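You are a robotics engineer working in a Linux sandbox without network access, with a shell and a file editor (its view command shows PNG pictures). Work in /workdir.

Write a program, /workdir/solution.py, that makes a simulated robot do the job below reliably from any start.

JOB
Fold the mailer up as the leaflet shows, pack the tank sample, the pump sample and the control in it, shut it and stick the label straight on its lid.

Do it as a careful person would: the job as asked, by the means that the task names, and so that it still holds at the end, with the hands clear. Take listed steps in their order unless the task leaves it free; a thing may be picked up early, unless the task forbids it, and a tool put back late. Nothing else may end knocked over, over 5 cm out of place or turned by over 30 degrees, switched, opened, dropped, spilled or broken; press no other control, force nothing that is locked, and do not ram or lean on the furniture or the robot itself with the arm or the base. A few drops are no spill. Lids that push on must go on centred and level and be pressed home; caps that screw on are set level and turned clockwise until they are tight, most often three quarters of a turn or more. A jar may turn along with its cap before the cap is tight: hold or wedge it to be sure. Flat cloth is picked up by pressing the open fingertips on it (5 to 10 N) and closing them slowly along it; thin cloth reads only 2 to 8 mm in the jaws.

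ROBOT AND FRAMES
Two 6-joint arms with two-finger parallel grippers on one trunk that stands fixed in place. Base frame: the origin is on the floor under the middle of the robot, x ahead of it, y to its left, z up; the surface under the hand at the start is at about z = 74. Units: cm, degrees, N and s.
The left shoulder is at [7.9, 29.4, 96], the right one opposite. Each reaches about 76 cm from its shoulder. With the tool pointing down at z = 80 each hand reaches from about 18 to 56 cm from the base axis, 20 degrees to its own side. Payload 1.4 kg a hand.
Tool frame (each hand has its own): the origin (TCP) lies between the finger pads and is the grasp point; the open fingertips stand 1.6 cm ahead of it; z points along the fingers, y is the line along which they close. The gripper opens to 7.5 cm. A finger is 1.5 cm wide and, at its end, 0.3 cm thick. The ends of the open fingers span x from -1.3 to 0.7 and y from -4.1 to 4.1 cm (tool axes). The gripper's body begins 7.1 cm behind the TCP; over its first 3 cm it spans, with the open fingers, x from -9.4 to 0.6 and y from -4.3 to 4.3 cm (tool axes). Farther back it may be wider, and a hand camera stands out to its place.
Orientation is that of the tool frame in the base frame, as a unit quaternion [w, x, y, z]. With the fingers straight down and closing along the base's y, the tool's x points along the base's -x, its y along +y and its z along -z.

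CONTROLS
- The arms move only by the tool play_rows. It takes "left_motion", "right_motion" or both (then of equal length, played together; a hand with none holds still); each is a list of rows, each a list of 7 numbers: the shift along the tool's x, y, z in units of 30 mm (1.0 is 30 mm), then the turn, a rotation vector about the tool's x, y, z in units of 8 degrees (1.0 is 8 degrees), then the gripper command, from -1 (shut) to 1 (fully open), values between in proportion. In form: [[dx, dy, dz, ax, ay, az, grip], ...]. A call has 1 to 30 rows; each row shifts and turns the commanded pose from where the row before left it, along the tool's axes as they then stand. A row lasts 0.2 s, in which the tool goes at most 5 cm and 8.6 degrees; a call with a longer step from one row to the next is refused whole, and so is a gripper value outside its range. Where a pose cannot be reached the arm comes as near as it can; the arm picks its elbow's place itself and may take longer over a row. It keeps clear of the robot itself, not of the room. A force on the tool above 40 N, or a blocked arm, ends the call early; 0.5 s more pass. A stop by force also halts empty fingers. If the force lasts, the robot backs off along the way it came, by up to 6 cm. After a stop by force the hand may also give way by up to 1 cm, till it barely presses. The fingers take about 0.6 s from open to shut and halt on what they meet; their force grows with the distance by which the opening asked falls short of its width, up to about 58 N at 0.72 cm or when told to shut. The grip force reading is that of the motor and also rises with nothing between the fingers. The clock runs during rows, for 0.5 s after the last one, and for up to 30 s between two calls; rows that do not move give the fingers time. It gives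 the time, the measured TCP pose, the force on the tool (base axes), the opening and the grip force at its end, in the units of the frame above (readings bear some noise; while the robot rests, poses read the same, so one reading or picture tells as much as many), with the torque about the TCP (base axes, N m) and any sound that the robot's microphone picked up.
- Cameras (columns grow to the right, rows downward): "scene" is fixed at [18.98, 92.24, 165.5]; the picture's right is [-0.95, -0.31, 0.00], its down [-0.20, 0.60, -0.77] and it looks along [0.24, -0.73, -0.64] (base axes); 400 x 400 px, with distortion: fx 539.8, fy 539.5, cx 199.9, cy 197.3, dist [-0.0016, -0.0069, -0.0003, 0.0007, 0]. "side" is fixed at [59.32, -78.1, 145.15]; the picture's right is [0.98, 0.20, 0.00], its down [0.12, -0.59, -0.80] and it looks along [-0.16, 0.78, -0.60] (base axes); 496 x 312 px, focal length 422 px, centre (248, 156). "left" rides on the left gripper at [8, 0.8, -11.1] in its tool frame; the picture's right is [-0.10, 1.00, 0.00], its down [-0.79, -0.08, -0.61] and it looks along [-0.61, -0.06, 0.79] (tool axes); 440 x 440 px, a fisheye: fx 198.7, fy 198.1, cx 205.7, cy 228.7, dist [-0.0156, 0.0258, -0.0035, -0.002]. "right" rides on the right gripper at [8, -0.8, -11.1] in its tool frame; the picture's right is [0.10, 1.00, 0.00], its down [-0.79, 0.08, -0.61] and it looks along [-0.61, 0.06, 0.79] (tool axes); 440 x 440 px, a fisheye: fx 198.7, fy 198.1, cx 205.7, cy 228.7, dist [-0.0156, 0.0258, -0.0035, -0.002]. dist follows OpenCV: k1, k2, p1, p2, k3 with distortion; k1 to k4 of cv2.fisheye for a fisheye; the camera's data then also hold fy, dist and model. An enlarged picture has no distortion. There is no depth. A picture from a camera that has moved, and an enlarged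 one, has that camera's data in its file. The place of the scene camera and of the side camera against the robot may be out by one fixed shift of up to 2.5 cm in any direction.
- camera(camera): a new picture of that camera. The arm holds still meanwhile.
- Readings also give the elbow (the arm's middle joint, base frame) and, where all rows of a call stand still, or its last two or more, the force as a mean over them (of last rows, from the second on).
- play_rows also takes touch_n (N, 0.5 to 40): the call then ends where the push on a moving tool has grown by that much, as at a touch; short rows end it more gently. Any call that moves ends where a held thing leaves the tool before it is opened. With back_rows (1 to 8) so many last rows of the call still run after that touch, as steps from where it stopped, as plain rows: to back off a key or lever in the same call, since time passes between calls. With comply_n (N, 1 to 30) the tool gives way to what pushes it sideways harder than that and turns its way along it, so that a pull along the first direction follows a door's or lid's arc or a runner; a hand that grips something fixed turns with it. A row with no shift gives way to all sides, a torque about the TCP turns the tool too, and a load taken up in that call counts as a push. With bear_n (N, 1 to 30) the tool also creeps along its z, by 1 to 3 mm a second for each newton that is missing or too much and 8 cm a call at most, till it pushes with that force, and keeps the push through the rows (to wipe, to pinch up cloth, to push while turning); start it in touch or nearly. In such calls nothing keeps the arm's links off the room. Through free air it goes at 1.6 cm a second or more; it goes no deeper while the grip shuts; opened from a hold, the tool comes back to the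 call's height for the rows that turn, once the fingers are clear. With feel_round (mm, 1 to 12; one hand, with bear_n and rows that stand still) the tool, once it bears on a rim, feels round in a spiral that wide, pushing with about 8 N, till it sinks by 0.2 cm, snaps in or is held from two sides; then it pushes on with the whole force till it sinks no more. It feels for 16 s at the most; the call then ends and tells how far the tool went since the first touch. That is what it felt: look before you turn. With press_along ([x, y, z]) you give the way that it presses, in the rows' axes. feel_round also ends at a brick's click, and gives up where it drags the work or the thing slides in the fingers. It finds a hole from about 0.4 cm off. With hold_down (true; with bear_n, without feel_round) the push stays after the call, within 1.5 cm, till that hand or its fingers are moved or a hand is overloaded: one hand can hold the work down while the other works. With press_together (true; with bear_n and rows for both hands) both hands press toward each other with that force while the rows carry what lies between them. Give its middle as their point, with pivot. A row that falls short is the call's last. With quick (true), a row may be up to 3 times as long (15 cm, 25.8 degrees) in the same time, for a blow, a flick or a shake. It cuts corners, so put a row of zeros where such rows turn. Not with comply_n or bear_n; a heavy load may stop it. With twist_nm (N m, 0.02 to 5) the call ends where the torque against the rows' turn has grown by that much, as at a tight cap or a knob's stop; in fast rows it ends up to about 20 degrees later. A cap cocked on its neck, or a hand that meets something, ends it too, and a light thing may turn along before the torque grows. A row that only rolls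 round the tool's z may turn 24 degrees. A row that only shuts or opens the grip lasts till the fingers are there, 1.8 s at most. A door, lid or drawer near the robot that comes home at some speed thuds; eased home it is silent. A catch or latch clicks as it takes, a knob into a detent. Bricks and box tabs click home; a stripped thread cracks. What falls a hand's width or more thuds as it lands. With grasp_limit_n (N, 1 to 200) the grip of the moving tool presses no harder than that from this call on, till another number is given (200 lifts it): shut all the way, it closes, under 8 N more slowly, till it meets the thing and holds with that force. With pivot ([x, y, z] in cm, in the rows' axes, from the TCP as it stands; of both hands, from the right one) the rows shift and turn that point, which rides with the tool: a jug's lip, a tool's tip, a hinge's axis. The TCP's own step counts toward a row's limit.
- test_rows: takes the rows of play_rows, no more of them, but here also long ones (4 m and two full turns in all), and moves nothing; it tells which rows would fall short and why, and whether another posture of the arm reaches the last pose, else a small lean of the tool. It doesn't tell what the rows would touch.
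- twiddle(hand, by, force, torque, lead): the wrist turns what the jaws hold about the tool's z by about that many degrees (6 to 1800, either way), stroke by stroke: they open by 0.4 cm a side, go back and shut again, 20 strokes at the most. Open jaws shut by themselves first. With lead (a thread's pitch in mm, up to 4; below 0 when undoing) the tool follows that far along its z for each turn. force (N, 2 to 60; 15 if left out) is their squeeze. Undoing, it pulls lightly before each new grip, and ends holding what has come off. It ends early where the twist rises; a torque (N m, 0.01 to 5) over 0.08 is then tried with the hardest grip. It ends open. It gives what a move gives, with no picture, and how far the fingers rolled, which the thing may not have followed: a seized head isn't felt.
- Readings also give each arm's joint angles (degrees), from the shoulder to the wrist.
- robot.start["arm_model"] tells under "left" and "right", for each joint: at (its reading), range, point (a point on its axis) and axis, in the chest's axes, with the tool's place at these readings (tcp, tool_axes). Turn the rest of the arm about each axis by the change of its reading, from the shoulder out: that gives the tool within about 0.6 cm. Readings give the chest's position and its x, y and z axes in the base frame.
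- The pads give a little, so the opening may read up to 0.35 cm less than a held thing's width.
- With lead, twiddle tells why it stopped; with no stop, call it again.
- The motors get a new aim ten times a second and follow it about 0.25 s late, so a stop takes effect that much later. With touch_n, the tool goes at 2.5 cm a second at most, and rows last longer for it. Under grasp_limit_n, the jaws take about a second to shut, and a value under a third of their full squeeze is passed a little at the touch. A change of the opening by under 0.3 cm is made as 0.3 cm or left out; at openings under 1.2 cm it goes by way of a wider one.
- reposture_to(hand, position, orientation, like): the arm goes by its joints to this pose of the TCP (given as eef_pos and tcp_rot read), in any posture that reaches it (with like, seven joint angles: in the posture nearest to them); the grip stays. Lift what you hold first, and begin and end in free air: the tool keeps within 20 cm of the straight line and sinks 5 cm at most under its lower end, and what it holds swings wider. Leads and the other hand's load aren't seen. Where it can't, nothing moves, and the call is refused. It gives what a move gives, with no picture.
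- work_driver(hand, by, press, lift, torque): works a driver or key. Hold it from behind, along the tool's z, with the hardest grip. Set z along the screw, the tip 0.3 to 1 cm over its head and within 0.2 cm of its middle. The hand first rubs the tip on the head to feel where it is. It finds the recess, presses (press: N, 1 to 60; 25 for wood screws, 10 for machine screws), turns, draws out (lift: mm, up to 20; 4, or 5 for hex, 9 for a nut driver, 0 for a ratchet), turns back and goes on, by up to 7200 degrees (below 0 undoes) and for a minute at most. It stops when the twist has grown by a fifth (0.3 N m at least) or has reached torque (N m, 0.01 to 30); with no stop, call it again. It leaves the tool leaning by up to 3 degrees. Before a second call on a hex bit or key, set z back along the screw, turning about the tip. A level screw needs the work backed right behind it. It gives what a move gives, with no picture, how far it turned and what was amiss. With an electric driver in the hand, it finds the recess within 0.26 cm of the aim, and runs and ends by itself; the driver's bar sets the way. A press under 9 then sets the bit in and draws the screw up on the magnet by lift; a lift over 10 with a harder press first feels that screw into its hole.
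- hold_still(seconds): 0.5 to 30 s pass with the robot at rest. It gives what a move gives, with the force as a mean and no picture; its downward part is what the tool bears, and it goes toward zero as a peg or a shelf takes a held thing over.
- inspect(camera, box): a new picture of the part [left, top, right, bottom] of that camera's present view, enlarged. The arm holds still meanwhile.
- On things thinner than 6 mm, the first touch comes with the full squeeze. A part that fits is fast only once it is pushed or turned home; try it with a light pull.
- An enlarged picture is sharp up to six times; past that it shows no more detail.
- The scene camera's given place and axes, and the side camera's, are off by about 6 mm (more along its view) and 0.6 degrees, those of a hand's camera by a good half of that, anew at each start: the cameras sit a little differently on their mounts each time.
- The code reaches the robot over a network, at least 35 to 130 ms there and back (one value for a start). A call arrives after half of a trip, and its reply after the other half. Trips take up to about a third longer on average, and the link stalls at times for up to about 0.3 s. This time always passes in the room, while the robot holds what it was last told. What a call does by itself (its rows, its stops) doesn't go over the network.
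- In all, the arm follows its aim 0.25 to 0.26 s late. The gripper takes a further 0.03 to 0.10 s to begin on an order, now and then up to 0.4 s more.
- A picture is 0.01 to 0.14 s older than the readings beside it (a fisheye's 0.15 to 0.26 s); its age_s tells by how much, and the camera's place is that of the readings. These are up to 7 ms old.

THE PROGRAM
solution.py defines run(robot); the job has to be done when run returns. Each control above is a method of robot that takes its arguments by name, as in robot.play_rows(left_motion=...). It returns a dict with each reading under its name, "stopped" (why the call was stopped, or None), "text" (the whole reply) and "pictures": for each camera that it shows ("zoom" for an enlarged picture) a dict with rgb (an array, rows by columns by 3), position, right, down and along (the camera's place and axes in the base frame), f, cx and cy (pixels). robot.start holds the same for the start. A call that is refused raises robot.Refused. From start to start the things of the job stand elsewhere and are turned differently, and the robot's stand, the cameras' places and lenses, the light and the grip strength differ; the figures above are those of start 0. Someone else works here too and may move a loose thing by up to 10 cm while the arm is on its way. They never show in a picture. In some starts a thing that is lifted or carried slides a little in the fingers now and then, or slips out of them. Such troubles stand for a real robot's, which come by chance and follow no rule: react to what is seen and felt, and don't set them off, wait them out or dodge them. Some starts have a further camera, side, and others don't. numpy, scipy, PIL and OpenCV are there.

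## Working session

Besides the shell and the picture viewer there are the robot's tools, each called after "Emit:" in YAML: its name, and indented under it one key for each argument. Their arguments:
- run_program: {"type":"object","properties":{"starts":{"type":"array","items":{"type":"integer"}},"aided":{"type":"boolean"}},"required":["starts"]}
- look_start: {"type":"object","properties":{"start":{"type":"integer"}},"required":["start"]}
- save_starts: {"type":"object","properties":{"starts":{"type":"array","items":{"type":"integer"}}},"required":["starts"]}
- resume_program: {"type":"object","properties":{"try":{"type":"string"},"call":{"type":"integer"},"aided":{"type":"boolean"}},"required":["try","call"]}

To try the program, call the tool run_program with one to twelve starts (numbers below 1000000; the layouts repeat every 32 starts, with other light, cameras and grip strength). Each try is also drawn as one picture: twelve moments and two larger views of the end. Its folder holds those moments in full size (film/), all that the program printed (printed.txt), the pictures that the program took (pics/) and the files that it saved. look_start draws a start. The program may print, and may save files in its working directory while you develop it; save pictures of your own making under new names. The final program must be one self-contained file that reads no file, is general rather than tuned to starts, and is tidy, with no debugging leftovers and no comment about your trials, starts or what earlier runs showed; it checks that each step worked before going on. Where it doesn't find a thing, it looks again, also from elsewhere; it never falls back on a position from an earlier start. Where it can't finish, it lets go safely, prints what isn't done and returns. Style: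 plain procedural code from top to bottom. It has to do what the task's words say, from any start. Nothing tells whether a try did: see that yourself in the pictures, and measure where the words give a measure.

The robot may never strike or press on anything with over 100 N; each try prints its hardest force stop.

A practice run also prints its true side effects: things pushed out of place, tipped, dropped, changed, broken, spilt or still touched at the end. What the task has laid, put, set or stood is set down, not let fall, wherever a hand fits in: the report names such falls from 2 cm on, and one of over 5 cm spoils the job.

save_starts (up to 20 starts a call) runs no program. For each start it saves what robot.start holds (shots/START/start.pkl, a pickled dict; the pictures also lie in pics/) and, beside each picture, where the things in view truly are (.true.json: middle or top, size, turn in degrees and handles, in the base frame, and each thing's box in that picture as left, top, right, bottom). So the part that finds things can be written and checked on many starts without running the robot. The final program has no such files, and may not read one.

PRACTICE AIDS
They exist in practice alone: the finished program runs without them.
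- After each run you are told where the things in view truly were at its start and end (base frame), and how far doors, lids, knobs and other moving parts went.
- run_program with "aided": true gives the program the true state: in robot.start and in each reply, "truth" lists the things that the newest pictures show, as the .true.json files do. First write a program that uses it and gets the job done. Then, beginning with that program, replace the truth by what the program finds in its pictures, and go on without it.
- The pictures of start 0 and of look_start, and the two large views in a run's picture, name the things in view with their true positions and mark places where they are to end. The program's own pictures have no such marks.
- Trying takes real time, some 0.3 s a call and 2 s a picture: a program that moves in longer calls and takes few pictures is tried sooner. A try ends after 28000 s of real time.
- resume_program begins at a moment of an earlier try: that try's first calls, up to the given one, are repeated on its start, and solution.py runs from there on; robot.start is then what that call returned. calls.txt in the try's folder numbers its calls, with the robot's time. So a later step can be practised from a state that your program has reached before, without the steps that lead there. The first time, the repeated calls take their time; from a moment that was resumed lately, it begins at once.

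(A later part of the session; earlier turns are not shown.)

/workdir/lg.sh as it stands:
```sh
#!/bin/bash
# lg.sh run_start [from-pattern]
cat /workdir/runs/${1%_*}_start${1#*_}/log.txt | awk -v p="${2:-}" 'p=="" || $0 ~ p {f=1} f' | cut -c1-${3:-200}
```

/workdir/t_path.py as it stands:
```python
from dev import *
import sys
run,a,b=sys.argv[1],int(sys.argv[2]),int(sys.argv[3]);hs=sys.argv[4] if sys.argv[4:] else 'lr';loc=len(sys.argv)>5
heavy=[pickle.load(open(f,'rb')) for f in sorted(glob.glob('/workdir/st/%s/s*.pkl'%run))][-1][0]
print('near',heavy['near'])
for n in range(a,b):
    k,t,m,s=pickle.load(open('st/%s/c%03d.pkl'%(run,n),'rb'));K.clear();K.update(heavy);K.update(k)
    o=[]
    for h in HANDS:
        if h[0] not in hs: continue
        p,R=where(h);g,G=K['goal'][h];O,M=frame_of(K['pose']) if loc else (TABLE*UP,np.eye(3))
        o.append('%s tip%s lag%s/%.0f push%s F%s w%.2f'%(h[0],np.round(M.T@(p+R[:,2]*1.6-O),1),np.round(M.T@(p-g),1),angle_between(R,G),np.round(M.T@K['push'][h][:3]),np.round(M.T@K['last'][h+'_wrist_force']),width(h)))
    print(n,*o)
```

```bash
cd /workdir; cat src/b_cam.py
```

```text
# ---------------------------------------------------------------- cameras

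def view_of(picture):
    """A picture with its camera as a place and a matrix of the axes right, down and along."""
    u, _, v = np.linalg.svd(np.column_stack([picture['right'], picture['down'], picture['along']]))
    return dict(rgb=picture['rgb'], p=np.array(picture['position'], float), R=u @ v,
                f=vec(picture['f'], picture.get('fy', picture['f'])), c=vec(picture['cx'], picture['cy']) - 0.5,
                fisheye=picture['dist'] if picture.get('model') == 'fisheye' else None)


def project(view, points):
    X = (np.atleast_2d(points) - view['p']) @ view['R']
    if view['fisheye'] is None:
        return X[:, :2] / np.maximum(X[:, 2:], 1e-3) * view['f'] + view['c']
    k = view['fisheye']
    r = np.hypot(X[:, 0], X[:, 1]) + 1e-9
    t = np.minimum(np.arctan2(r, X[:, 2]), 1.45)
    s = t * t
    return X[:, :2] * (t * (1 + s * (k[0] + s * (k[1] + s * (k[2] + s * k[3])))) / r)[:, None] * view['f'] + view['c']


def rays(view, pixels):
    m = (np.atleast_2d(pixels) - view['c']) / view['f']
    r = np.linalg.norm(m, axis=1) + 1e-9
    t = np.arctan(r)
    if view['fisheye'] is not None:
        k, t = view['fisheye'], r
        for _ in range(5):
            s = np.minimum(t * t, 2.1)
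            t = r / (1 + s * (k[0] + s * (k[1] + s * (k[2] + s * k[3]))))
    return np.column_stack([m * (np.sin(t) / r)[:, None], np.cos(t)]) @ view['R'].T


def on_level(view, pixels, z):
    d = rays(view, pixels)
    return view['p'] + d * ((z - view['p'][2]) / np.minimum(d[:, 2], -1e-3))[:, None]


def in_picture(view, pixels):
    h, w = view['rgb'].shape[:2]
    inside = (pixels[:, 0] > 3) & (pixels[:, 0] < w - 4) & (pixels[:, 1] > 3) & (pixels[:, 1] < h - 4)
    if view['fisheye'] is not None:
        inside &= np.linalg.norm((pixels - view['c']) / view['f'], axis=1) < 1.07
    return inside


def nudged(view, x):
    """The view with its camera shifted by x[:3] and turned by x[3:]."""
    return dict(view, p=view['p'] + x[:3], R=turn(x[3:]) @ view['R'])


def hand_view(hand, picture):
    """A hand camera's picture with the readings and the camera's given place in the tool frame."""
    view = view_of(picture)
    p, R, q = reading(hand)
    view.update(hand=hand, reading=(p, R, q), width=width(hand), mount=(R.T @ (view['p'] - p), R.T @ view['R']))
    return placed(view)


def placed(view, error=None):
    """A hand camera's view, put where the calibration says that the camera is."""
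    e = K['error'][view['hand']] if error is None else error
    p, R = true_pose(view['hand'], *view['reading'], e)
    return dict(view, p=p + R @ (view['mount'][0] + e[18:21]), R=R @ turn(e[21:24]) @ view['mount'][1], tool=(p, R))


def aim_of(camera):
    """A camera as it now stands, with an old picture."""
    view = K['cameras'][camera]
    return with_arms(placed(dict(view, reading=reading(camera))) if camera in HANDS else nudged(view, K['fixed'][camera]))


def look(camera, at=None, size=46.0):
    """A new view. A fixed camera's view can be enlarged to so many cm round a point."""
    if camera in HANDS:
        time.sleep(0.4)  # the picture is older than the readings, and the soft arm swings for a moment
        return with_arms(hand_view(camera, call('camera', camera=camera)['pictures'][camera]))
    whole, box = aim_of(camera), (0, 0, 0, 0)
    if at is not None:
        u, half = project(whole, at)[0], size / 2 * whole['f'][0] / np.linalg.norm(at - whole['p'])
        box = np.clip(np.r_[u - half, u + half], 0, np.tile(whole['rgb'].shape[1::-1], 2)).astype(int).tolist()
    if min(box[2] - box[0], box[3] - box[1]) > 20:
        picture = call('inspect', camera=camera, box=box)['pictures']['zoom']
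    else:
        picture = call('camera', camera=camera)['pictures'][camera]
    return with_arms(nudged(view_of(picture), K['fixed'][camera]))


def with_arms(view):
    return dict(view, arms=np.vstack([arm_balls(hand, reading(hand)[2], width(hand), 1) for hand in HANDS]))


def share_shown(view, points):
    """The share of some points that is in a view's picture and not behind an arm."""
    sights, balls, radii = points - view['p'], view['arms'][:, :3] - view['p'], view['arms'][:, 3]
    distances, ball_distances = np.linalg.norm(sights, axis=1)[:, None], np.linalg.norm(balls, axis=1)
    along = sights / distances @ balls.T
    behind = (ball_distances ** 2 - along ** 2 < radii ** 2) & (along > 0) & (along < distances) & (ball_distances > radii + 2)
    return (in_picture(view, project(view, points)) & ~behind.any(1)).mean()


def fixed_views(at=None, size=46.0):
    return [look(camera, at, size) for camera in K['fixed']]


def showing(points):
    """The cameras that show a good part of some points, each with its share. A hand that pushes is too bent to measure with."""
    cameras = list(K['fixed']) + [hand for hand in HANDS if not K['push'][hand].any() and hand != K['holder']]
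    shares = {camera: share_shown(aim_of(camera), points) for camera in cameras}
    return {camera: share for camera, share in shares.items() if share > 0.25}


def views_of(points, margin=8.0):
    middle = (points.min(0) + points.max(0)) / 2
    return [look(camera, middle, 2 * np.linalg.norm(points - middle, axis=1).max() + margin) for camera in showing(points)]


def blueness(rgb):
    f = rgb.astype(np.float32)
    return cv2.GaussianBlur(f[..., 2] - f[..., 0], (0, 0), 0.6)


def sample(image, pixels):
    return map_coordinates(image, [pixels[..., 1], pixels[..., 0]], order=1, mode='nearest')


def find_steps(image, pixels, normals, reach):
    """The strongest fall of the image along each normal: its place, its height and the value before it."""
    s = np.arange(-reach - 3, reach + 3.01, 0.5)
    profile = sample(image, pixels[:, None] + s[None, :, None] * normals[:, None])
    fall, s = (profile[:, :-4] - profile[:, 4:])[:, 4:-4], s[6:-6]
    k = np.clip(np.argmax(fall * (1 - 0.3 * (s / reach) ** 2), 1), 1, len(s) - 2)
    i = np.arange(len(pixels))
    a, b, c = fall[i, k - 1], fall[i, k], fall[i, k + 1]
    offset = s[k] + 0.25 * np.clip((a - c) / np.minimum(a - 2 * b + c, -1e-3), -1, 1)
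    return pixels + offset[:, None] * normals, b, profile[i, k + 1]


def robust_fit(misfit, x, guess, spread, scale):
    """Least squares that give little weight to misfits beyond a scale and keep near a guess: the values and their misfits."""
    def residuals(x):
        r = misfit(x) / scale
        return np.r_[scale * np.sign(r) * np.sqrt(np.log1p(r * r)), 0.5 * (x - guess) / spread]

    x = least_squares(residuals, x, x_scale=spread, bounds=(x - 1.5 * spread, x + 1.5 * spread), max_nfev=10).x
    return x, misfit(x)


def picture_normals(view, points, tangents, outward):
    """Pixels of edge points and the edges' normals in the picture, toward the side of `outward`."""
    u = project(view, points)
    t = project(view, points + 0.05 * tangents) - u
    n = np.column_stack([t[:, 1], -t[:, 0]]) / (np.linalg.norm(t, axis=1)[:, None] + 1e-9)
    return u, n * np.where(((project(view, points + 0.05 * outward) - u) * n).sum(1) < 0, -1, 1)[:, None]


# ---------------------------------------------------------------- the flat blank and calibration

# Half of the blank's outline, in runs, in the mailer's frame: x across, y toward the lid.
OUTLINE = [[(1.0, -10.87), (8.53, -10.87)],
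           [(8.53, -10.7), (10.67, -10.53), (13.2, -9.07), (13.2, -5.78)],
           [(13.4, -5.25), (14.69, -5.25)], [(14.69, -4.85), (20.88, -4.53), (20.88, -1.0)],
           [(20.88, 1.0), (20.88, 4.53), (14.69, 4.85)], [(14.69, 5.25), (13.4, 5.25)],
           [(13.2, 5.78), (13.2, 9.07), (10.67, 10.53), (9.2, 10.65)],
           [(8.9, 11.45), (9.95, 12.1), (11.0, 13.1), (11.9, 14.25), (12.6, 15.35), (12.6, 18.41), (7.77, 20.2)],
           [(7.27, 20.9), (7.27, 23.7), (7.1, 24.55), (6.62, 25.28), (5.9, 25.76), (5.07, 25.93), (0.0, 25.93)]]
CARD = 0.3


def blank_edges():
    points, normals = [], []
    for run_ in OUTLINE:
        for a, b in zip(np.array(run_[:-1]), np.array(run_[1:])):
            length = np.linalg.norm(b - a)
            d, count = (b - a) / length, max(1, int((length - 0.4) / 0.5))
            for f in (np.arange(count) + 0.5) / count:
                p = a + d * (0.2 + f * (length - 0.4))
                points += [(s * p[0], p[1], CARD) for s in (1, -1)]
                normals += [(s * d[1], -d[0], 0) for s in (1, -1)]
    return np.array(points), np.array(normals)


def frame_of(pose):
    """Origin and axes of something that lies on the table at (x, y, degrees)."""
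    return vec(pose[0], pose[1], TABLE), spin(UP, pose[2])


def beside(pose, x, y, yaw=0.0):
    """A pose shifted along its own axes and turned."""
    return pose + np.r_[spin(UP, pose[2])[:2, :2] @ (x, y), yaw]


def fit_camera_to_blank(view, pose, reaches, tilt=0.2):
    """Move the camera till the blank's outline fits: the view, the fit's weight matrix and the edge points used."""
    origin, axes = frame_of(pose)
    points, normals = blank_edges()
    points, normals = origin + points @ axes.T, normals @ axes.T
    blue, bright = blueness(view['rgb']), view['rgb'].max(2).astype(np.float32)
    x = np.zeros(6)
    for reach in reaches:
        u, n = picture_normals(nudged(view, x), points, np.cross(normals, UP), normals)
        found, fall, before = find_steps(blue, u, n, reach)
        good = (fall > np.maximum(10, 0.3 * before)) & (before > 15) & in_picture(view, found)
        good &= sample(bright, found + 3 * n) > 0.5 * sample(bright, found - 2.5 * n)
        fit = least_squares(lambda x: np.r_[((project(nudged(view, x), points[good]) - found[good]) * n[good]).sum(1),
                                            x[:3] / 4, x[3:] / tilt], x, loss='cauchy', f_scale=max(0.4, reach / 5))
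        x = fit.x
    count = int((np.abs(fit.fun[:-6]) < 0.7).sum())
    return nudged(view, x), fit.jac.T @ fit.jac / 0.6 ** 2, count if count > 0.8 * good.sum() else 0


# A finger's outline as its own camera sees it, from the pad's plane outward.
FINGER = np.array([[0.7, 2.6, -5.6], [0.62, 0.73, -1.25], [0.62, 0.2, 1.55], [0.62, 0, 1.6], [-0.55, 0, 1.6], [-2.9, 0, -1.2]])
FINGER_BIAS = vec(0, 0.07, 0.13)


def fingertip_shift(views):
    """By how much the camera's given place is off, judged at the open fingertips in several pictures."""
    points, tangents, outward = [], [], []
    for a, b, parts, side in ((0, 1, np.linspace(0.3, 0.9, 8), 1), (1, 2, np.linspace(0.15, 0.85, 8), 1),
                              (3, 4, np.linspace(0.35, 0.75, 3), -1), (4, 5, np.linspace(0.15, 0.9, 8), -1)):
        for f in parts:
            for s in (1, -1):
                points.append((FINGER[a] + (FINGER[b] - FINGER[a]) * f + vec(0, views[0]['width'] / 2, 0)) * (1, s, 1))
                tangents.append(unit(FINGER[b] - FINGER[a]) * (1, s, 1))
                outward.append(vec(0, s * side, 0))
    points, tangents, outward = np.array(points), np.array(tangents), np.array(outward)
    view = dict(views[0], p=views[0]['mount'][0], R=views[0]['mount'][1])
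    dark = -cv2.GaussianBlur(np.mean([v['rgb'].max(2) for v in views], 0).astype(np.float32), (0, 0), 0.6)
    x = np.zeros(6)
    for reach in (9, 6, 3, 2):
        u, n = picture_normals(nudged(view, x), points, tangents, outward)
        found, fall, _ = find_steps(dark, u, n, reach)
        good = fall > 10
        fit = least_squares(lambda x: np.r_[((project(nudged(view, x), points[good]) - found[good]) * n[good]).sum(1),
                                            x[:3] * 0.7, x[3:] * 50], x, loss='cauchy', f_scale=max(0.4, reach / 4))
        x = fit.x
    if (np.abs(fit.fun[:-6]) < 0.6).sum() < 0.6 * len(points):
        return None
    return x[:3] + cross(x[3:], vec(0, 0, 1.6) - view['p']) - FINGER_BIAS


def sight_blank(view, reaches):
    """Keep where a hand camera stands against the flat blank, for the calibration."""
    fitted, weight, count = fit_camera_to_blank(view, K['pose'], reaches)
    if count < 70:
        return False
    origin, axes = frame_of(K['pose'])
    spread = np.linalg.inv(weight) + np.diag([0.08 ** 2] * 3 + [0.0025 ** 2] * 3)
    K['sights'].append(dict(view=dict(view, rgb=None), p=axes.T @ (fitted['p'] - origin), R=axes.T @ fitted['R'],
                            weight=np.linalg.cholesky(np.linalg.inv(spread)).T))
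    return True


def calibrate():
    """Fit both arms' errors and the blank's pose to all sightings."""
    x = np.r_[np.concatenate([(K['error'][hand] - ERROR_MEAN) / ERROR_SPREAD for hand in HANDS]), K['pose']]

    def sight_misfit(x, sight):
        k = 24 * HANDS.index(sight['view']['hand'])
        view = placed(sight['view'], ERROR_MEAN + ERROR_SPREAD * x[k:k + 24])
        origin, axes = frame_of(x[48:])
        return sight['weight'] @ np.r_[origin + axes @ sight['p'] - view['p'], rotvec(axes @ sight['R'] @ view['R'].T)]

    for _ in range(3):
        rows, values = [np.eye(48, len(x))], [x[:48]]
        for k, hand in enumerate(HANDS):
            if K['tips'].get(hand) is not None:
                lever = vec(0, 0, 1.6) - K['cameras'][hand]['mount'][0]
                row = np.zeros((3, len(x)))
                row[:, 24 * k + 18:24 * k + 24] = np.hstack([np.eye(3), np.cross(np.eye(3), lever).T]) * ERROR_SPREAD[18:]
                rows.append(row / 0.06)
                values.append((row @ x - K['tips'][hand]) / 0.06)
        for sight in K['sights']:
            k = 24 * HANDS.index(sight['view']['hand'])
            value, row = sight_misfit(x, sight), np.zeros((6, len(x)))
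            for i in [*range(k, k + 24), 48, 49, 50]:
                row[:, i] = (sight_misfit(x + 1e-3 * np.eye(1, len(x), i)[0], sight) - value) / 1e-3
            sight['misfit'] = np.linalg.norm(value)
            trust = 1.0 if len(K['sights']) < 5 else min(1, (5 / max(sight['misfit'], 1e-6)) ** 0.5)
            rows.append(row * trust)
            values.append(value * trust)
        x = x - np.linalg.lstsq(np.vstack(rows), np.concatenate(values), rcond=None)[0]
    for k, hand in enumerate(HANDS):
        K['error'][hand] = ERROR_MEAN + ERROR_SPREAD * x[24 * k:24 * k + 24]
        K['goal'][hand] = true_pose(hand, *K['command'][hand])
    K['pose'] = x[48:]
```

```bash
cd /workdir; ls runs/117_start83 runs/117_start83/film | head -40; sed -n 145,165p runs/117_start83/calls.txt | cut -c1-150; python3 t_path.py 117_83 149 160 lr loc; python3 t_path.py 117_83 149 160 lr | head -14
```

```text
runs/117_start83:
calls.txt
film
film.png
log.txt
pics
printed.txt
solution.py

runs/117_start83/film:
00_0s.png
01_15s.png
02_39s.png
03_61s.png
04_87s.png
05_104s.png
06_133s.png
07_157s.png
08_196s.png
09_232s.png
10_291s.png
11_330s.png
145 211.4 s play_rows
146 211.4 s inspect
147 211.5 s inspect
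148 211.9 s camera
149 212.4 s camera
150 218.6 s play_rows
151 219.8 s play_rows
152 221.3 s play_rows
153 226.7 s play_rows
154 227.5 s play_rows
155 232.1 s play_rows
156 233.7 s play_rows
157 235.4 s play_rows
158 236.2 s play_rows
159 237.5 s play_rows
160 238.4 s play_rows
161 242.9 s play_rows
162 244.7 s play_rows
163 245.4 s play_rows
164 246.8 s play_rows
165 247.7 s play_rows
near 29.75
149 l tip[-46.4 -19 22] lag[-0.2 0 -0.4]/0 push[0 0 0] F[5 -1 -2] w7.45 r tip[44.7 -25.8 22.3] lag[0 0.1 -0.1]/0 push[0 0 0] F[0 0 0] w7.45
150 l tip[-46.4 -19 22] lag[-0.2 0 -0.4]/0 push[0 0 0] F[0 0 -1] w7.45 r tip[4.5 -8.5 5.6] lag[0.1 0.1 -0.1]/0 push[0 0 0] F[2 -5 2] w3.45
151 l tip[-46.4 -19 22] lag[-0.2 0 -0.4]/0 push[0 0 0] F[0 0 0] w7.45 r tip[4.4 -6.6 2.2] lag[-0.1 -0.1 -0.2]/0 push[0 0 0] F[1 -2 3] w3.45
152 l tip[-46.4 -19 22] lag[-0.2 0 -0.4]/0 push[0 0 0] F[0 1 0] w7.45 r tip[4.4 -6 2.3] lag[-0.1 0.2 0.4]/1 push[0 0 0] F[1 -1 0] w0.23
153 l tip[-50.6 10.9 22] lag[-0.2 0.1 -0.4]/0 push[0 0 0] F[0 0 0] w7.45 r tip[5.2 -5.7 6.6] lag[0.2 0.2 0.1]/1 push[0 0 0] F[0 -2 -1] w0.23
154 l tip[-50.6 10.9 22] lag[-0.2 0.1 -0.4]/0 push[0 0 0] F[0 0 0] w7.45 r tip[5.1 -5.8 6.4] lag[0.1 0.1 -0.1]/1 push[0 0 0] F[1 4 0] w0.23
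155 l tip[-14 13.8 13.4] lag[-0.4 0.2 0]/1 push[0 0 0] F[0 0 1] w5.06 r tip[5 -5.8 6.4] lag[0.1 0.1 -0.1]/1 push[0 0 0] F[1 2 0] w0.23
156 l tip[-6.9 10.1 10.2] lag[-0.2 0.2 0.2]/1 push[0 0 0] F[0 1 0] w5.06 r tip[5 -5.8 6.4] lag[0.1 0.1 -0.1]/1 push[0 0 0] F[0 1 0] w0.23
157 l tip[-6.9 10.1 10.2] lag[-0.2 0.2 0.1]/0 push[0 0 0] F[1 0 0] w0.00 r tip[5 -5.8 6.4] lag[0.1 0.1 -0.1]/1 push[0 0 0] F[0 2 -1] w0.23
158 l tip[-6.9 10.1 10.2] lag[-0.2 0.2 0.1]/0 push[0 0 0] F[-1 1 0] w0.00 r tip[5 -5.8 6.4] lag[0.1 0.1 -0.1]/1 push[0 0 0] F[1 1 0] w0.23
159 l tip[-6.9 10.1 10.2] lag[-0.2 0.3 0.1]/0 push[0 0 0] F[0 1 0] w2.99 r tip[5 -5.8 6.4] lag[0.1 0.1 -0.1]/1 push[0 0 0] F[1 1 0] w0.23
near 29.75
149 l tip[11.5 50.2 22] lag[0 0.2 -0.4]/0 push[0 0 0] F[0 -5 -2] w7.45 r tip[26.1 -40 22.3] lag[0.1 0 -0.1]/0 push[0 0 0] F[0 0 0] w7.45
150 l tip[11.5 50.2 22] lag[0 0.2 -0.4]/0 push[0 0 0] F[0 0 -1] w7.45 r tip[33.6 3.1 5.6] lag[0.1 0 -0.1]/0 push[0 0 0] F[-4 -4 2] w3.45
151 l tip[11.5 50.2 22] lag[0 0.2 -0.4]/0 push[0 0 0] F[0 0 0] w7.45 r tip[35.4 3.6 2.2] lag[-0.1 0 -0.2]/0 push[0 0 0] F[-2 -2 3] w3.45
152 l tip[11.5 50.2 22] lag[0 0.2 -0.4]/0 push[0 0 0] F[1 0 0] w7.45 r tip[36 3.8 2.3] lag[0.2 0.1 0.4]/1 push[0 0 0] F[-1 -1 0] w0.23
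153 l tip[11.5 50.2 22] lag[0 0.2 -0.4]/0 push[0 0 0] F[0 0 0] w7.45 r tip[40.1 -0.5 6.6] lag[0.3 0 0.1]/1 push[0 0 0] F[-2 -1 -1] w0.23
154 l tip[11.5 50.2 22] lag[0 0.2 -0.4]/0 push[0 0 0] F[0 0 0] w7.45 r tip[39.9 -0.5 6.4] lag[0.2 0 -0.1]/1 push[0 0 0] F[4 2 0] w0.23
155 l tip[39.9 26.9 13.4] lag[-0.1 0.4 0]/1 push[0 0 0] F[0 0 1] w5.06 r tip[39.9 -0.5 6.4] lag[0.1 0 -0.1]/1 push[0 0 0] F[2 1 0] w0.23
156 l tip[42.4 19.2 10.2] lag[0 0.3 0.2]/1 push[0 0 0] F[1 1 0] w5.06 r tip[39.9 -0.5 6.4] lag[0.1 0 -0.1]/1 push[0 0 0] F[1 1 0] w0.23
157 l tip[42.4 19.3 10.2] lag[0 0.3 0.1]/0 push[0 0 0] F[1 0 0] w0.00 r tip[39.9 -0.5 6.4] lag[0.1 0 -0.1]/1 push[0 0 0] F[1 1 -1] w0.23
158 l tip[42.4 19.3 10.2] lag[0 0.3 0.1]/0 push[0 0 0] F[0 1 0] w0.00 r tip[39.9 -0.5 6.4] lag[0.1 0 -0.1]/1 push[0 0 0] F[1 0 0] w0.23
159 l tip[42.4 19.3 10.2] lag[0.1 0.3 0.1]/0 push[0 0 0] F[1 1 0] w2.99 r tip[39.9 -0.5 6.4] lag[0.1 0 -0.1]/1 push[0 0 0] F[1 0 0] w0.23
```

```bash
cd /workdir; for s in 65 67 68 69 70 72 73 81 83 85 87 89; do echo "-- $s"; ./lg.sh 117_$s '== 3' 150 | sed -n '2,4p'; done; cat runs/117_start83/printed.txt | head -20 | cut -c1-200
```

```text
-- 65
   #281 control [58.9 19.78] err [-0.14 0.07]
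   #291 tank sample [51.68 18.6] err [-0.16 -0.01]
   #304 [37.3 -3.7 -89] err [0 -0.1 0.4]   fr=56(57) bk=0(-0)
-- 67
   #263 [42.3 4.2 -75] err [0.1 0.1 -0.6]   ~fr=60(61) ~bk=-0(-0)
   #279 [40.9 -1.4 -91] err [0 0.3 -0.5]   ~fr=60(60) bk=88 lid=0(-0) ~Rtop=10
== 4 stand_front_wall call 279 t=435 wall=970
-- 68
   #202 [43.5 -0.2 -70] err [0 0 0]   ~fr=60(61) ~bk=-0(0)
   #218 [39.9 -0.9 -90] err [0 0 -0.9]   fr=60(61) bk=86 lid=0(-2) ~Rtop=11
== 4 stand_front_wall call 218 t=339 wall=822
-- 69
   #126 [35.9 6.3 -91] err [0.2 0 0.4]   ~fr=56(57) ~bk=0(-0)
   #142 [37.9 -1.4 -92] err [0.2 0.1 1]   ~fr=56(56) bk=88 lid=0(0) ~Rinner=9
== 4 stand_front_wall call 142 t=230 wall=614
-- 70
   #125 [36.4 2.1 -99] err [0.1 -0.1 0.3]   ~fr=60(61) ~bk=-0(-0)
   #141 [39.9 1 -91] err [0.1 0 0.5]   ~fr=60(60) bk=87 lid=-1(-3) ~Rtop=10
== 4 stand_front_wall call 141 t=252 wall=672
-- 72
   #268 [36.5 0.2 -88] err [0 0 -0.6]   ~fr=59(59) ~bk=0(-0)
   #284 [38.2 -0.9 -90] err [0.1 0.1 -0.5]   ~fr=58(59) bk=87 lid=0(-1) ~Rtop=11
== 4 stand_front_wall call 284 t=492 wall=1058
-- 73
   #133 control [43.8 29.23] err [0.11 0.08]
   #143 pump sample [33.23 37.87] err [0.04 0.02]
   #156 [36.7 4.4 -96] err [0.1 0 0.1]   ~fr=53(53) ~bk=-0(0)
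-- 81
   #134 tank sample [55.31 18.47] err [0.07 -0.13]
   #144 pump sample [44.55 33.86] err [0.11 0.06]
   #156 [36.7 0.2 -87] err [0 0 0.3]   ~fr=62(63) ~bk=0(-0)
-- 83
   #149 [40.8 9.7 -76] err [0 0.1 -0.8]   ~fr=50(51) ~bk=-0(-1)
TROUBLE 157 raise_back_wall the left hand missed the back wall
   #170 [42.5 8.7 -48] err [0 0 0]   ~fr=50(51) ~bk=0(-0)
-- 85
   #276 [37.5 8.5 -69] err [0.1 0.1 -0.1]   ~fr=59(60) ~bk=-0(0)
TROUBLE 285 raise_back_wall the left hand missed the back wall
   #299 [39.7 8.9 -58] err [0 0 -0.8]   ~fr=59(60) ~bk=-0(0)
-- 87
   #148 pump sample [52.16 36.14] err [-0.01 0.18]
   #161 [37.5 14.2 -80] err [0 0 -0.1]   ~fr=52(53) ~bk=-0(-0)
   #177 [38.9 10.7 -81] err [0.1 -0.1 -0.5]   ~fr=51(53) bk=87 lid=-1(-2) ~Rtop=10
-- 89
   #128 tank sample [48.45 33.95] err [0.07 0.05]
   #140 [34.9 1 -49] err [0 0.1 -0.5]   ~fr=54(54) ~bk=0(-0)
   #157 [39 0.9 -86] err [-0.1 0.2 -0.3]   ~fr=54(54) bk=88 lid=0(-0) ~Rtop=9
lift_front_wall TROUBLE 66 pry_front_wall the left hand was stopped (stopped in row 3 (left hand): the force on the tool passed its limit at 40 N (the r
raise_back_wall TROUBLE 157 raise_back_wall the left hand missed the back wall
raise_back_wall TROUBLE 178 raise_back_wall the left hand missed the back wall
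raise_back_wall TROUBLE 199 raise_back_wall the left hand missed the back wall
```

```bash
cd /workdir; ./lg.sh 117_89 '== 9' 200 | head -50; echo; ./lg.sh 117_65 '== 10' 200 | head -50
```

```text
== 9 pack_jars call 306 t=567 wall=1508
   #309 [41 -3.7 -91] err [-0.1 0 -0.2]   bk=89(88) LfrE=89 LbkE=89 Louter=90 Ltop=85 Linner=94
   #312 [41 -3.7 -91] err [-0.1 0 -0.2]   bk=89(88)
   #321 [40.2 -0.7 -91] err [0 0.1 0.6]  
   #327 [40.8 -0.6 -92] err [-0.1 0 0.3]   bk=89(89)
   #329 tank sample [60.13 28.73] err [0.25 0.44]
   #336 [40.8 -0.6 -92] err [-0.1 0 0.3]   bk=89(88)
   #344 tank sample [39.39 -4.62] err [-0.09 -0.32]
   #348 [40.2 -0.7 -91] err [0 0.1 -0.5]   bk=89(88)
   #350 pump sample [59.91 21.72] err [0.23 -0.07]
   #357 [40.2 -0.7 -91] err [0 0.1 -0.3]   bk=89(88)
   #365 pump sample None 
   #369 [40.1 -0.7 -91] err [0 0.1 -0.2]   bk=89(88)
   #373 pump sample [39.37 -0.73] err [0.09 -0.62]
   #375 pump sample [39.97 0.03] err [0.69 0.13]
   ! 379 the left forearm leant on something, up to 4 N
   #381 [40.5 15.9 -108] err [-0.1 0 -0.1]   bk=89(90)
TROUBLE 381 pack_jars the mailer has been moved
   #390 [42.2 2 -90] err [0 0 -0.2]   ~bk=89(89)
   #392 pump sample [41.84 -0] err [1.16 0]
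   #398 [41.8 17.8 -113] err [-0.1 -0.1 -0.1]   bk=89(89)
TROUBLE 398 pack_jars the mailer has been moved
   #411 [43.2 4 -89] err [0 0 0.3]   ~bk=89(91)
TROUBLE 411 pack_jars the pump sample stands where the left hand cannot take it
   #416 [43.2 4 -89] err [0 0 0.3]  
    fail

== 10 fold_right_wing call 547 t=852 wall=2076
   #551 [39.8 1.9 -89] err [0 -0.2 -0.6]   bk=89(88) lid=-1(-0)
== 11 shut_lid call 572 t=894 wall=2166
   #581 [40.3 1.7 -89] err [-0.1 -0.2 0] q84/74  ~bk=89(88) lid=-1(2) Rwing=88
   ! 586 left hand out of reach, approached as far as the arm can: row 7 (row 7: joint 4 at its end (1 is at the shoulder); short by 0.9 cm and 4.0 degrees)
   #607 [40.3 1.1 -91] err [0 0.1 0]   tuck=29(33) Lwing=172
   #611 [40.3 1.1 -91] err [0 0 -0.5]   lid=24(33) tuck=29(17)
   #626 [40.6 0.8 -91] err [0.1 0 0.1] q80/73  lid=27(32) tuck=117 Lwing=120
   #652 behind left [-0.85 0.27 -0.82] 1.9
   #657 [40.5 0.4 -93] err [-0.1 -0.1 -0.3]   lid=37(36) tuck=69(76) Lwing=103(95)
TROUBLE 657 shut_lid the lid does not stay shut
   #669 [40.5 0.4 -93] err [0 -0.1 -0.6]   ~lid=37(35) ~tuck=69(76) ~Lwing=103(95)
   #673 [40.5 0.4 -93] err [0 -0.1 -0.3]   ~lid=37(35) ~tuck=69(70)
   #684 [42.6 0.4 -94] err [0.1 -0.1 -0.1]   lid=50(46) tuck=81
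   ! 685 left hand out of reach, approached as far as the arm can: row 25 (row 25: joint 4 at its end (1 is at the shoulder); short by 1.5 cm and 3.0 degrees)
   ! 702 left hand out of reach, approached as far as the arm can: row 1 (row 1: the arm can't take that pose from this posture; short by 2.6 cm and 0.0 degrees)
   ! 704 left hand out of reach, approached as far as the arm can: row 3 (row 3: joint 4 at its end (1 is at the shoulder); short by 0.6 cm and 0.0 degrees)
   ! 710 stopped in row 14 (left hand): the arm was blocked; the commanded pose is now the measured one
   #712 [42 0.8 -86] err [1.7 -0.5 -8.1] q61/55  fr=91 lid=52(90) tuck=62(90) Lwing=101(90)
TROUBLE 712 shut_lid the left hand was stopped (stopped in row 14 (left hand): the arm was blocked; the commanded pose is now the m
   #725 [42 0.8 -86] err [0.1 -0.2 0.3]   ~lid=52(51) ~tuck=62(76) ~Lwing=101(95)
   #729 [42 0.8 -86] err [0.1 -0.2 0.3]   ~bk=91(92)
TROUBLE 732 shut_lid the left hand did not shut on card
   #737 [47.6 -1.7 -111] err [-5.5 2.3 25.3]   tuck=69
    fail
```

```bash
cd /workdir; python3 t_path.py 117_65 584 654 lr loc | cut -c1-200; python3 showv.py 4 330 117_65_609 117_65_611 117_65_624 117_65_626 117_65_655 117_65_657 117_89_363 117_89_364 2>&1 | tail -3; ls views | grep -E '117_65_6|117_89_36' | tr '\n' ' '
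```

```text
near 30.75
584 l tip[-15.2 5.4 16.7] lag[0 0 -0.3]/1 push[0 0 0] F[1 2 0] w4.49 r tip[-0.5 5.6 14.5] lag[0 0.2 0.3]/1 push[0 0 0] F[3 -1 2] w0.22
585 l tip[-15.2 5.4 16.7] lag[0 0 -0.3]/1 push[0 0 0] F[1 3 0] w4.49 r tip[-0.4 5.6 14.4] lag[0.1 0.2 0.2]/1 push[0 0 -7] F[-3 3 11] w0.22
586 l tip[-16.3 8.1 12.8] lag[0 0 0]/0 push[0 0 0] F[1 -2 0] w0.00 r tip[-0.4 5.6 14.4] lag[0.1 0.2 0.2]/1 push[0 0 -7] F[1 0 10] w0.22
587 l tip[-16.3 8.1 12.8] lag[0 0 0]/0 push[0 0 0] F[0 0 0] w0.00 r tip[-0.4 5.6 14.4] lag[0.1 0.2 0.2]/1 push[0 0 -7] F[0 0 8] w0.22
588 l tip[-11.3 6.4 9.8] lag[-0.2 0 -0.1]/0 push[0 0 0] F[-3 8 -2] w0.00 r tip[-0.4 5.7 14.4] lag[0.1 0.2 0.2]/1 push[0 0 -7] F[1 0 8] w0.22
589 l tip[-11.2 6 9.8] lag[-0.1 0.5 -0.2]/2 push[0 0 0] F[-2 6 -1] w0.79 r tip[-0.4 5.6 14.4] lag[0.1 0.2 0.2]/1 push[0 0 -7] F[3 -3 10] w0.22
590 l tip[-11.1 5.9 9.9] lag[-0.2 0.6 -0.1]/2 push[0 -2 2] F[2 -2 0] w2.27 r tip[-0.4 5.6 14.4] lag[0.1 0.2 0.2]/0 push[0 1 -7] F[-1 5 10] w0.22
591 l tip[-10.8 5.6 9.9] lag[-0.3 0.5 -0.1]/1 push[1 -2 2] F[-2 4 0] w3.45 r tip[-0.4 5.7 14.4] lag[0.1 0.2 0.2]/1 push[0 1 -7] F[3 -4 8] w0.22
592 l tip[-10 5 9.9] lag[-0.1 0 -0.1]/0 push[1 -2 1] F[-4 3 -1] w4.64 r tip[-0.4 5.7 14.4] lag[0.1 0.2 0.2]/0 push[-1 1 -7] F[3 -4 8] w0.22
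593 l tip[-8.7 4.8 9.9] lag[0.2 0 0.1]/1 push[2 -2 2] F[-3 3 -1] w5.04 r tip[-0.5 5.6 14.4] lag[0 0.2 0.2]/0 push[-1 1 -7] F[3 -3 6] w0.22
594 l tip[-7.5 4.6 9.9] lag[0.3 -0.2 0.3]/1 push[2 -1 1] F[-4 5 -1] w5.06 r tip[-0.5 5.6 14.4] lag[0 0.2 0.2]/0 push[-1 1 -7] F[2 -1 9] w0.22
595 l tip[-7 4.9 9.7] lag[-0.1 0 0.3]/0 push[2 0 0] F[-2 -5 1] w4.64 r tip[-0.5 5.6 14.4] lag[0 0.1 0.2]/0 push[-1 0 -7] F[7 -9 7] w0.22
596 l tip[-6.8 5 9.6] lag[0.1 0 0.2]/0 push[3 2 -1] F[-3 -1 2] w4.64 r tip[-0.5 5.5 14.4] lag[0 0.1 0.2]/0 push[-2 -1 -7] F[4 -1 10] w0.22
597 l tip[-5.5 4.9 9.3] lag[-0.4 0 0]/1 push[2 0 0] F[-2 -3 0] w1.30 r tip[-0.4 5.5 14.4] lag[0.1 0.1 0.2]/0 push[0 0 -5] F[3 -3 6] w0.22
598 l tip[-5.5 5.2 9.3] lag[-0.6 -0.1 0]/1 push[0 0 0] F[-2 -4 1] w0.55 r tip[-0.4 5.4 14.4] lag[0.1 0 0.2]/0 push[0 0 -5] F[2 -3 6] w0.22
599 l tip[-5.5 5.3 9.2] lag[-0.6 0 0]/2 push[0 0 -5] F[-6 4 6] w0.55 r tip[-0.4 5.4 14.4] lag[0.1 0 0.2]/0 push[0 0 -5] F[4 -2 4] w0.22
600 l tip[-5.5 5.3 9.2] lag[-0.6 0 -0.1]/2 push[0 0 -5] F[-3 0 6] w0.55 r tip[-0.5 5.5 14.5] lag[0 0 0.3]/0 push[0 0 0] F[2 3 1] w0.22
601 l tip[-5.5 5.3 9.2] lag[-0.6 0.1 -0.1]/2 push[0 0 -5] F[-3 -1 5] w0.55 r tip[-0.5 5.5 14.5] lag[0 0 0.3]/0 push[0 0 0] F[2 -2 1] w2.02
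602 l tip[-5.2 5.2 9.3] lag[-0.3 -0.1 0]/1 push[0 0 -5] F[-1 0 6] w0.55 r tip[0.1 5.4 16.4] lag[0 -0.1 -0.9]/1 push[0 0 0] F[1 -4 -1] w0.22
603 l tip[-4.9 5.1 9.2] lag[0 -0.1 -0.1]/1 push[0 0 -5] F[0 -4 4] w0.48 r tip[0.5 4.6 16.1] lag[0.5 0.3 -0.5]/2 push[0 0 0] F[-1 3 0] w0.20
604 l tip[-4.9 5.2 9.2] lag[0 -0.1 -0.1]/1 push[0 0 -5] F[0 -3 6] w0.48 r tip[0 1.5 21.6] lag[0 0 -0.5]/0 push[0 0 0] F[1 0 -2] w2.99
605 l tip[-4.9 5.2 9.2] lag[0 -0.1 -0.1]/1 push[0 0 -5] F[0 -3 6] w0.48 r tip[0 1.5 21.6] lag[0 0 -0.5]/0 push[0 0 0] F[1 0 -2] w2.99
606 l tip[-4.9 5.2 9.2] lag[0 -0.1 -0.1]/1 push[0 0 -5] F[0 -3 6] w0.48 r tip[0 1.5 21.6] lag[0 0 -0.5]/0 push[0 0 0] F[1 0 -2] w2.99
607 l tip[-5.4 5 9.2] lag[0 -0.1 -0.1]/1 push[0 0 -5] F[1 -3 6] w0.48 r tip[-0.4 1.4 21.6] lag[0 0 -0.5]/0 push[0 0 0] F[1 0 -2] w2.99
608 l tip[-5.2 3.5 8.8] lag[-0.3 -0.2 -0.1]/2 push[0 0 -5] F[-2 1 6] w0.48 r tip[-0.4 1.4 21.6] lag[0 0 -0.5]/0 push[0 0 0] F[0 0 -1] w2.99
609 l tip[-5.2 3.5 8.8] lag[-0.3 -0.2 -0.1]/2 push[0 0 -5] F[-2 1 6] w0.48 r tip[-0.4 1.4 21.6] lag[0 0 -0.5]/0 push[0 0 0] F[0 0 -1] w2.99
610 l tip[-5.2 3.5 8.8] lag[-0.3 -0.2 -0.1]/2 push[0 0 -5] F[-2 1 6] w0.48 r tip[-0.4 1.4 21.6] lag[0 0 -0.5]/0 push[0 0 0] F[0 0 -1] w2.99
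611 l tip[-5.3 3.5 8.8] lag[-0.3 -0.2 -0.1]/2 push[0 0 -5] F[-2 1 6] w0.48 r tip[-0.5 1.4 21.6] lag[0 0 -0.5]/0 push[0 0 0] F[0 0 -1] w2.99
612 l tip[-5.3 3.5 8.7] lag[-0.3 -0.2 -0.1]/2 push[0 0 -5] F[-1 0 5] w0.48 r tip[0 -0.7 18.2] lag[0 0 0]/1 push[0 0 0] F[-6 6 3] w0.00
613 l tip[-5.2 3.5 8.7] lag[-0.2 -0.2 -0.1]/2 push[0 0 -5] F[-1 1 6] w0.48 r tip[0.1 -0.8 17.7] lag[0.1 -0.2 -0.1]/0 push[0 0 0] F[1 -1 -1] w2.31
614 l tip[-5.2 3.5 8.7] lag[-0.2 -0.2 -0.1]/2 push[0 0 -5] F[-1 -1 5] w0.48 r tip[-0.2 -0.5 17.4] lag[-0.1 0.1 0.4]/1 push[0 1 1] F[0 1 1] w4.09
615 l tip[-5.2 3.4 8.7] lag[-0.1 -0.2 -0.1]/1 push[0 0 -5] F[-2 -1 5] w0.48 r tip[-0.2 -0.5 16.7] lag[-0.2 0.1 0.7]/1 push[0 1 0] F[-2 2 3] w5.19
616 l tip[-5.1 3.4 8.7] lag[-0.1 -0.3 -0.2]/1 push[1 -1 -5] F[-1 -1 5] w0.48 r tip[-0.2 -0.5 15.8] lag[-0.2 0 0.7]/1 push[-1 1 -2] F[-4 5 6] w5.81
617 l tip[-5.1 3.4 8.7] lag[-0.1 -0.3 -0.2]/1 push[1 -1 -5] F[-3 1 6] w0.48 r tip[-0.2 -0.4 14.6] lag[-0.2 0 0.4]/1 push[-1 3 -3] F[-1 -1 4] w6.31
618 l tip[-5 3.4 8.6] lag[0 -0.3 -0.2]/1 push[1 -2 -5] F[-3 0 6] w0.48 r tip[-0.2 0.2 13] lag[-0.2 0.1 0]/0 push[-1 4 -3] F[5 -8 2] w6.31
619 l tip[-5 3.5 8.7] lag[0 -0.2 -0.2]/0 push[0 -2 -5] F[-2 -1 5] w0.48 r tip[-0.1 0.4 12.4] lag[-0.1 0.3 0.5]/1 push[-1 4 -2] F[0 -3 4] w4.95
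620 l tip[-5 3.5 8.7] lag[0 -0.2 -0.2]/0 push[1 -2 -5] F[-1 -1 6] w0.48 r tip[-0.1 0.7 12.2] lag[-0.1 0.5 0.6]/1 push[-1 5 -2] F[0 -3 3] w4.16
621 l tip[-5.1 3.6 8.7] lag[-0.1 -0.1 -0.1]/0 push[0 0 -3] F[1 -2 2] w0.48 r tip[-0.2 0.3 11.8] lag[-0.2 0.2 0.3]/1 push[0 0 -4] F[-1 1 6] w4.16
622 l tip[-8.6 3 8.6] lag[0 0.1 -0.3]/0 push[0 0 0] F[1 0 -1] w5.02 r tip[-0.2 0.3 11.8] lag[-0.2 0.2 0.3]/1 push[0 0 -4] F[-1 1 6] w4.18
623 l tip[-16.1 1.2 11] lag[0 -0.2 -0.5]/1 push[0 0 0] F[1 -1 -2] w5.02 r tip[-0.2 0.3 11.8] lag[-0.2 0.2 0.3]/1 push[0 0 -4] F[0 0 6] w4.18
624 l tip[-16.1 1.2 11] lag[0 -0.2 -0.5]/1 push[0 0 0] F[1 -1 -2] w5.02 r tip[-0.2 0.3 11.8] lag[-0.2 0.2 0.3]/1 push[0 0 -4] F[0 0 6] w4.18
625 l tip[-16.1 1.2 11] lag[0 -0.2 -0.5]/1 push[0 0 0] F[1 -1 -2] w5.02 r tip[-0.2 0.3 11.8] lag[-0.2 0.2 0.3]/1 push[0 0 -4] F[0 0 6] w4.18
626 l tip[-16.3 0.9 11] lag[-0.1 -0.2 -0.5]/1 push[0 0 0] F[1 -1 -2] w5.02 r tip[-0.5 -0.1 11.8] lag[-0.2 0.2 0.3]/1 push[0 0 -4] F[0 0 6] w4.18
627 l tip[-2.1 7.8 2] lag[-0.1 0.2 0.5]/1 push[0 0 0] F[0 4 -1] w0.00 r tip[-0.4 -0.2 11.8] lag[-0.1 0.1 0.2]/1 push[0 0 -4] F[-1 1 4] w4.09
628 l tip[-1.1 6.3 0.5] lag[-0.1 -0.1 -0.2]/1 push[0 0 0] F[0 3 -2] w0.00 r tip[-0.4 -0.2 11.7] lag[-0.1 0.1 0.2]/1 push[0 0 -4] F[-1 1 5] w4.09
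629 l tip[-1 6.1 0.3] lag[0 0.1 0.1]/0 push[0 0 0] F[1 11 -3] w0.00 r tip[-0.4 -0.2 11.7] lag[-0.1 0.1 0.2]/1 push[0 0 -4] F[-1 0 5] w4.09
630 l tip[-1.1 6.1 -0.2] lag[-0.1 0.1 -0.4]/1 push[0 0 -16] F[-4 -9 16] w0.00 r tip[-0.4 -0.2 11.7] lag[-0.1 0.1 0.2]/1 push[0 0 -4] F[-1 1 6] w4.11
631 l tip[-1.2 6 -0.2] lag[-0.1 0.1 -0.4]/1 push[0 0 -16] F[-4 -5 17] w0.00 r tip[-0.4 -0.2 11.8] lag[-0.1 0.1 0.2]/1 push[0 0 -2] F[-2 2 4] w4.11
632 l tip[-1.1 6 -0.1] lag[-0.1 0.1 -0.3]/1 push[0 0 -14] F[-1 6 12] w0.00 r tip[-0.4 0.1 12] lag[-0.4 -0.7 0.7]/2 push[0 0 -2] F[1 -4 6] w3.63
633 l tip[-0.6 6 -0.2] lag[0.4 0.4 -0.4]/1 push[0 -1 -14] F[0 -7 15] w0.00 r tip[-0.5 -0.6 11.4] lag[-0.4 -0.4 0.7]/2 push[0 1 -2] F[-2 1 7] w3.61
634 l tip[-0.4 6 -0.2] lag[0.6 0.7 -0.4]/1 push[0 -2 -14] F[0 -6 13] w0.00 r tip[-0.6 -1 10.7] lag[-0.5 -0.4 0.7]/2 push[0 2 -2] F[-3 1 6] w3.61
635 l tip[-0.3 6 -0.2] lag[0.7 0.7 -0.5]/1 push[0 -3 -14] F[-1 -6 15] w0.00 r tip[-0.6 -1.2 9.7] lag[-0.6 -0.3 0.4]/2 push[0 2 -2] F[4 -7 5] w3.61
636 l tip[-0.3 6 -0.2] lag[0.7 0.7 -0.4]/1 push[0 -4 -14] F[0 7 11] w0.00 r tip[-0.6 -1.4 8.8] lag[-0.6 -0.3 0.3]/1 push[0 2 -2] F[-4 0 5] w3.61
637 l tip[-0.3 6 -0.2] lag[0.7 0.7 -0.4]/1 push[0 -4 -14] F[-1 5 12] w0.00 r tip[-0.6 -1.9 8.1] lag[-0.6 -0.5 0.3]/2 push[0 2 -2] F[-1 -4 9] w3.61
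638 l tip[-0.3 6.2 -0.2] lag[0.7 0.9 -0.4]/2 push[0 -4 -14] F[0 4 12] w0.00 r tip[-0.7 -1.9 7.8] lag[-0.7 -0.4 0.6]/2 push[0 2 -2] F[1 -5 9] w3.56
639 l tip[-0.4 6.4 -0.2] lag[0.6 1.1 -0.4]/3 push[0 0 -12] F[1 3 9] w0.00 r tip[-0.5 -2.6 7.8] lag[-0.4 0.8 0.4]/3 push[0 0 -4] F[0 -1 3] w6.56
640 l tip[-0.4 6.4 -0.2] lag[0.6 1.1 -0.4]/3 push[0 0 -12] F[1 3 9] w0.00 r tip[-0.8 -1.6 6.7] lag[-0.8 2 0.7]/5 push[0 0 -10] F[2 -2 8] w6.42
641 l tip[-0.4 6.4 -0.2] lag[0.6 1.1 -0.4]/3 push[0 0 -12] F[1 3 9] w0.00 r tip[-0.9 -1.8 7.2] lag[-0.9 1.8 1.2]/5 push[0 0 0] F[-3 5 1] w6.40
642 l tip[-0.4 6.4 -0.2] lag[0.6 1.1 -0.4]/3 push[0 0 -12] F[1 4 9] w0.00 r tip[0.2 -3.7 8.7] lag[0.2 0.1 -0.3]/0 push[0 0 0] F[1 -1 0] w6.38
643 l tip[-0.4 6.4 -0.2] lag[0.6 1.1 -0.4]/3 push[0 0 -12] F[1 2 9] w0.00 r tip[0.1 -6.7 18.4] lag[0.1 0 -0.5]/0 push[0 0 0] F[2 -2 -3] w6.38
644 l tip[-0.8 5.4 0.3] lag[0.2 -0.3 -0.4]/1 push[0 0 0] F[0 -7 0] w0.00 r tip[0.1 -6.7 18.4] lag[0.1 0 -0.5]/0 push[0 0 0] F[0 1 -1] w6.38
645 l tip[-2.9 8.3 1.9] lag[0.1 0 0.2]/0 push[0 0 0] F[1 1 0] w0.00 r tip[0.1 -6.8 18.4] lag[0.1 0 -0.5]/0 push[0 0 0] F[1 0 -2] w6.38
646 l tip[-13 8.1 10.7] lag[0 -0.2 -1]/1 push[0 0 0] F[0 4 0] w0.00 r tip[0.1 -6.8 18.4] lag[0.1 0 -0.5]/0 push[0 0 0] F[1 1 -1] w6.38
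647 l tip[-13 8.1 10.7] lag[0 -0.2 -1]/1 push[0 0 0] F[0 4 0] w0.00 r tip[0.1 -6.8 18.4] lag[0.1 0 -0.5]/0 push[0 0 0] F[1 1 -1] w6.38
648 l tip[-13 8.1 10.7] lag[0 -0.2 -1]/1 push[0 0 0] F[0 4 0] w0.00 r tip[0.1 -6.8 18.4] lag[0.1 0 -0.5]/0 push[0 0 0] F[1 1 -1] w6.38
649 l tip[-13 8.1 10.7] lag[0 -0.2 -1]/1 push[0 0 0] F[0 4 0] w0.00 r tip[0.1 -6.8 18.4] lag[0.1 0 -0.5]/0 push[0 0 0] F[1 1 -1] w6.38
650 l tip[-13 8.1 10.7] lag[0 -0.2 -1]/1 push[0 0 0] F[0 4 0] w0.00 r tip[0.1 -6.8 18.4] lag[0.1 0 -0.5]/0 push[0 0 0] F[1 1 -1] w6.38
651 l tip[-14.7 -5.7 15.6] lag[0 0 0]/0 push[0 0 0] F[-2 -4 -3] w7.44 r tip[0.1 -6.7 18.5] lag[0.1 0 -0.5]/0 push[0 0 0] F[0 0 -1] w6.38
652 l tip[-15 -6.4 15] lag[-0.3 -0.7 -0.7]/1 push[0 0 0] F[-1 -2 -1] w7.44 r tip[0.1 -6.8 18.5] lag[0.1 0 -0.5]/0 push[0 0 0] F[1 0 -1] w6.38
653 l tip[-14.4 -4.9 16.4] lag[0 -0.1 -0.1]/0 push[0 0 0] F[0 1 -1] w7.44 r tip[0.1 -6.8 18.5] lag[0.1 0 -0.5]/0 push[0 0 0] F[1 0 -2] w6.38
117_65_605_scene.pkl 117_65_606_side.pkl 117_65_607_right.pkl 117_65_609_scene.pkl 117_65_610_side.pkl 117_65_611_right.pkl 117_65_624_scene.pkl 117_65_625_side.pkl 117_65_626_left.pkl 117_65_647_scene.pkl 117_65_648_side.pkl 117_65_649_left.pkl 117_65_650_right.pkl 117_65_654_scene.pkl 117_65_655_side.pkl 117_65_656_left.pkl 117_65_657_right.pkl 117_65_666_scene.pkl 117_65_667_side.pkl 117_65_668_left.pkl 117_65_669_right.pkl 117_65_670_scene.pkl 117_65_671_side.pkl 117_65_672_left.pkl 117_65_673_right.pkl 117_65_682_scene.pkl 117_65_683_side.pkl 117_65_684_left.pkl 117_89_363_left.pkl 117_89_364_scene.pkl 117_89_365_side.pkl 117_89_367_scene.pkl 117_89_368_side.pkl 117_89_369_left.pkl 
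```

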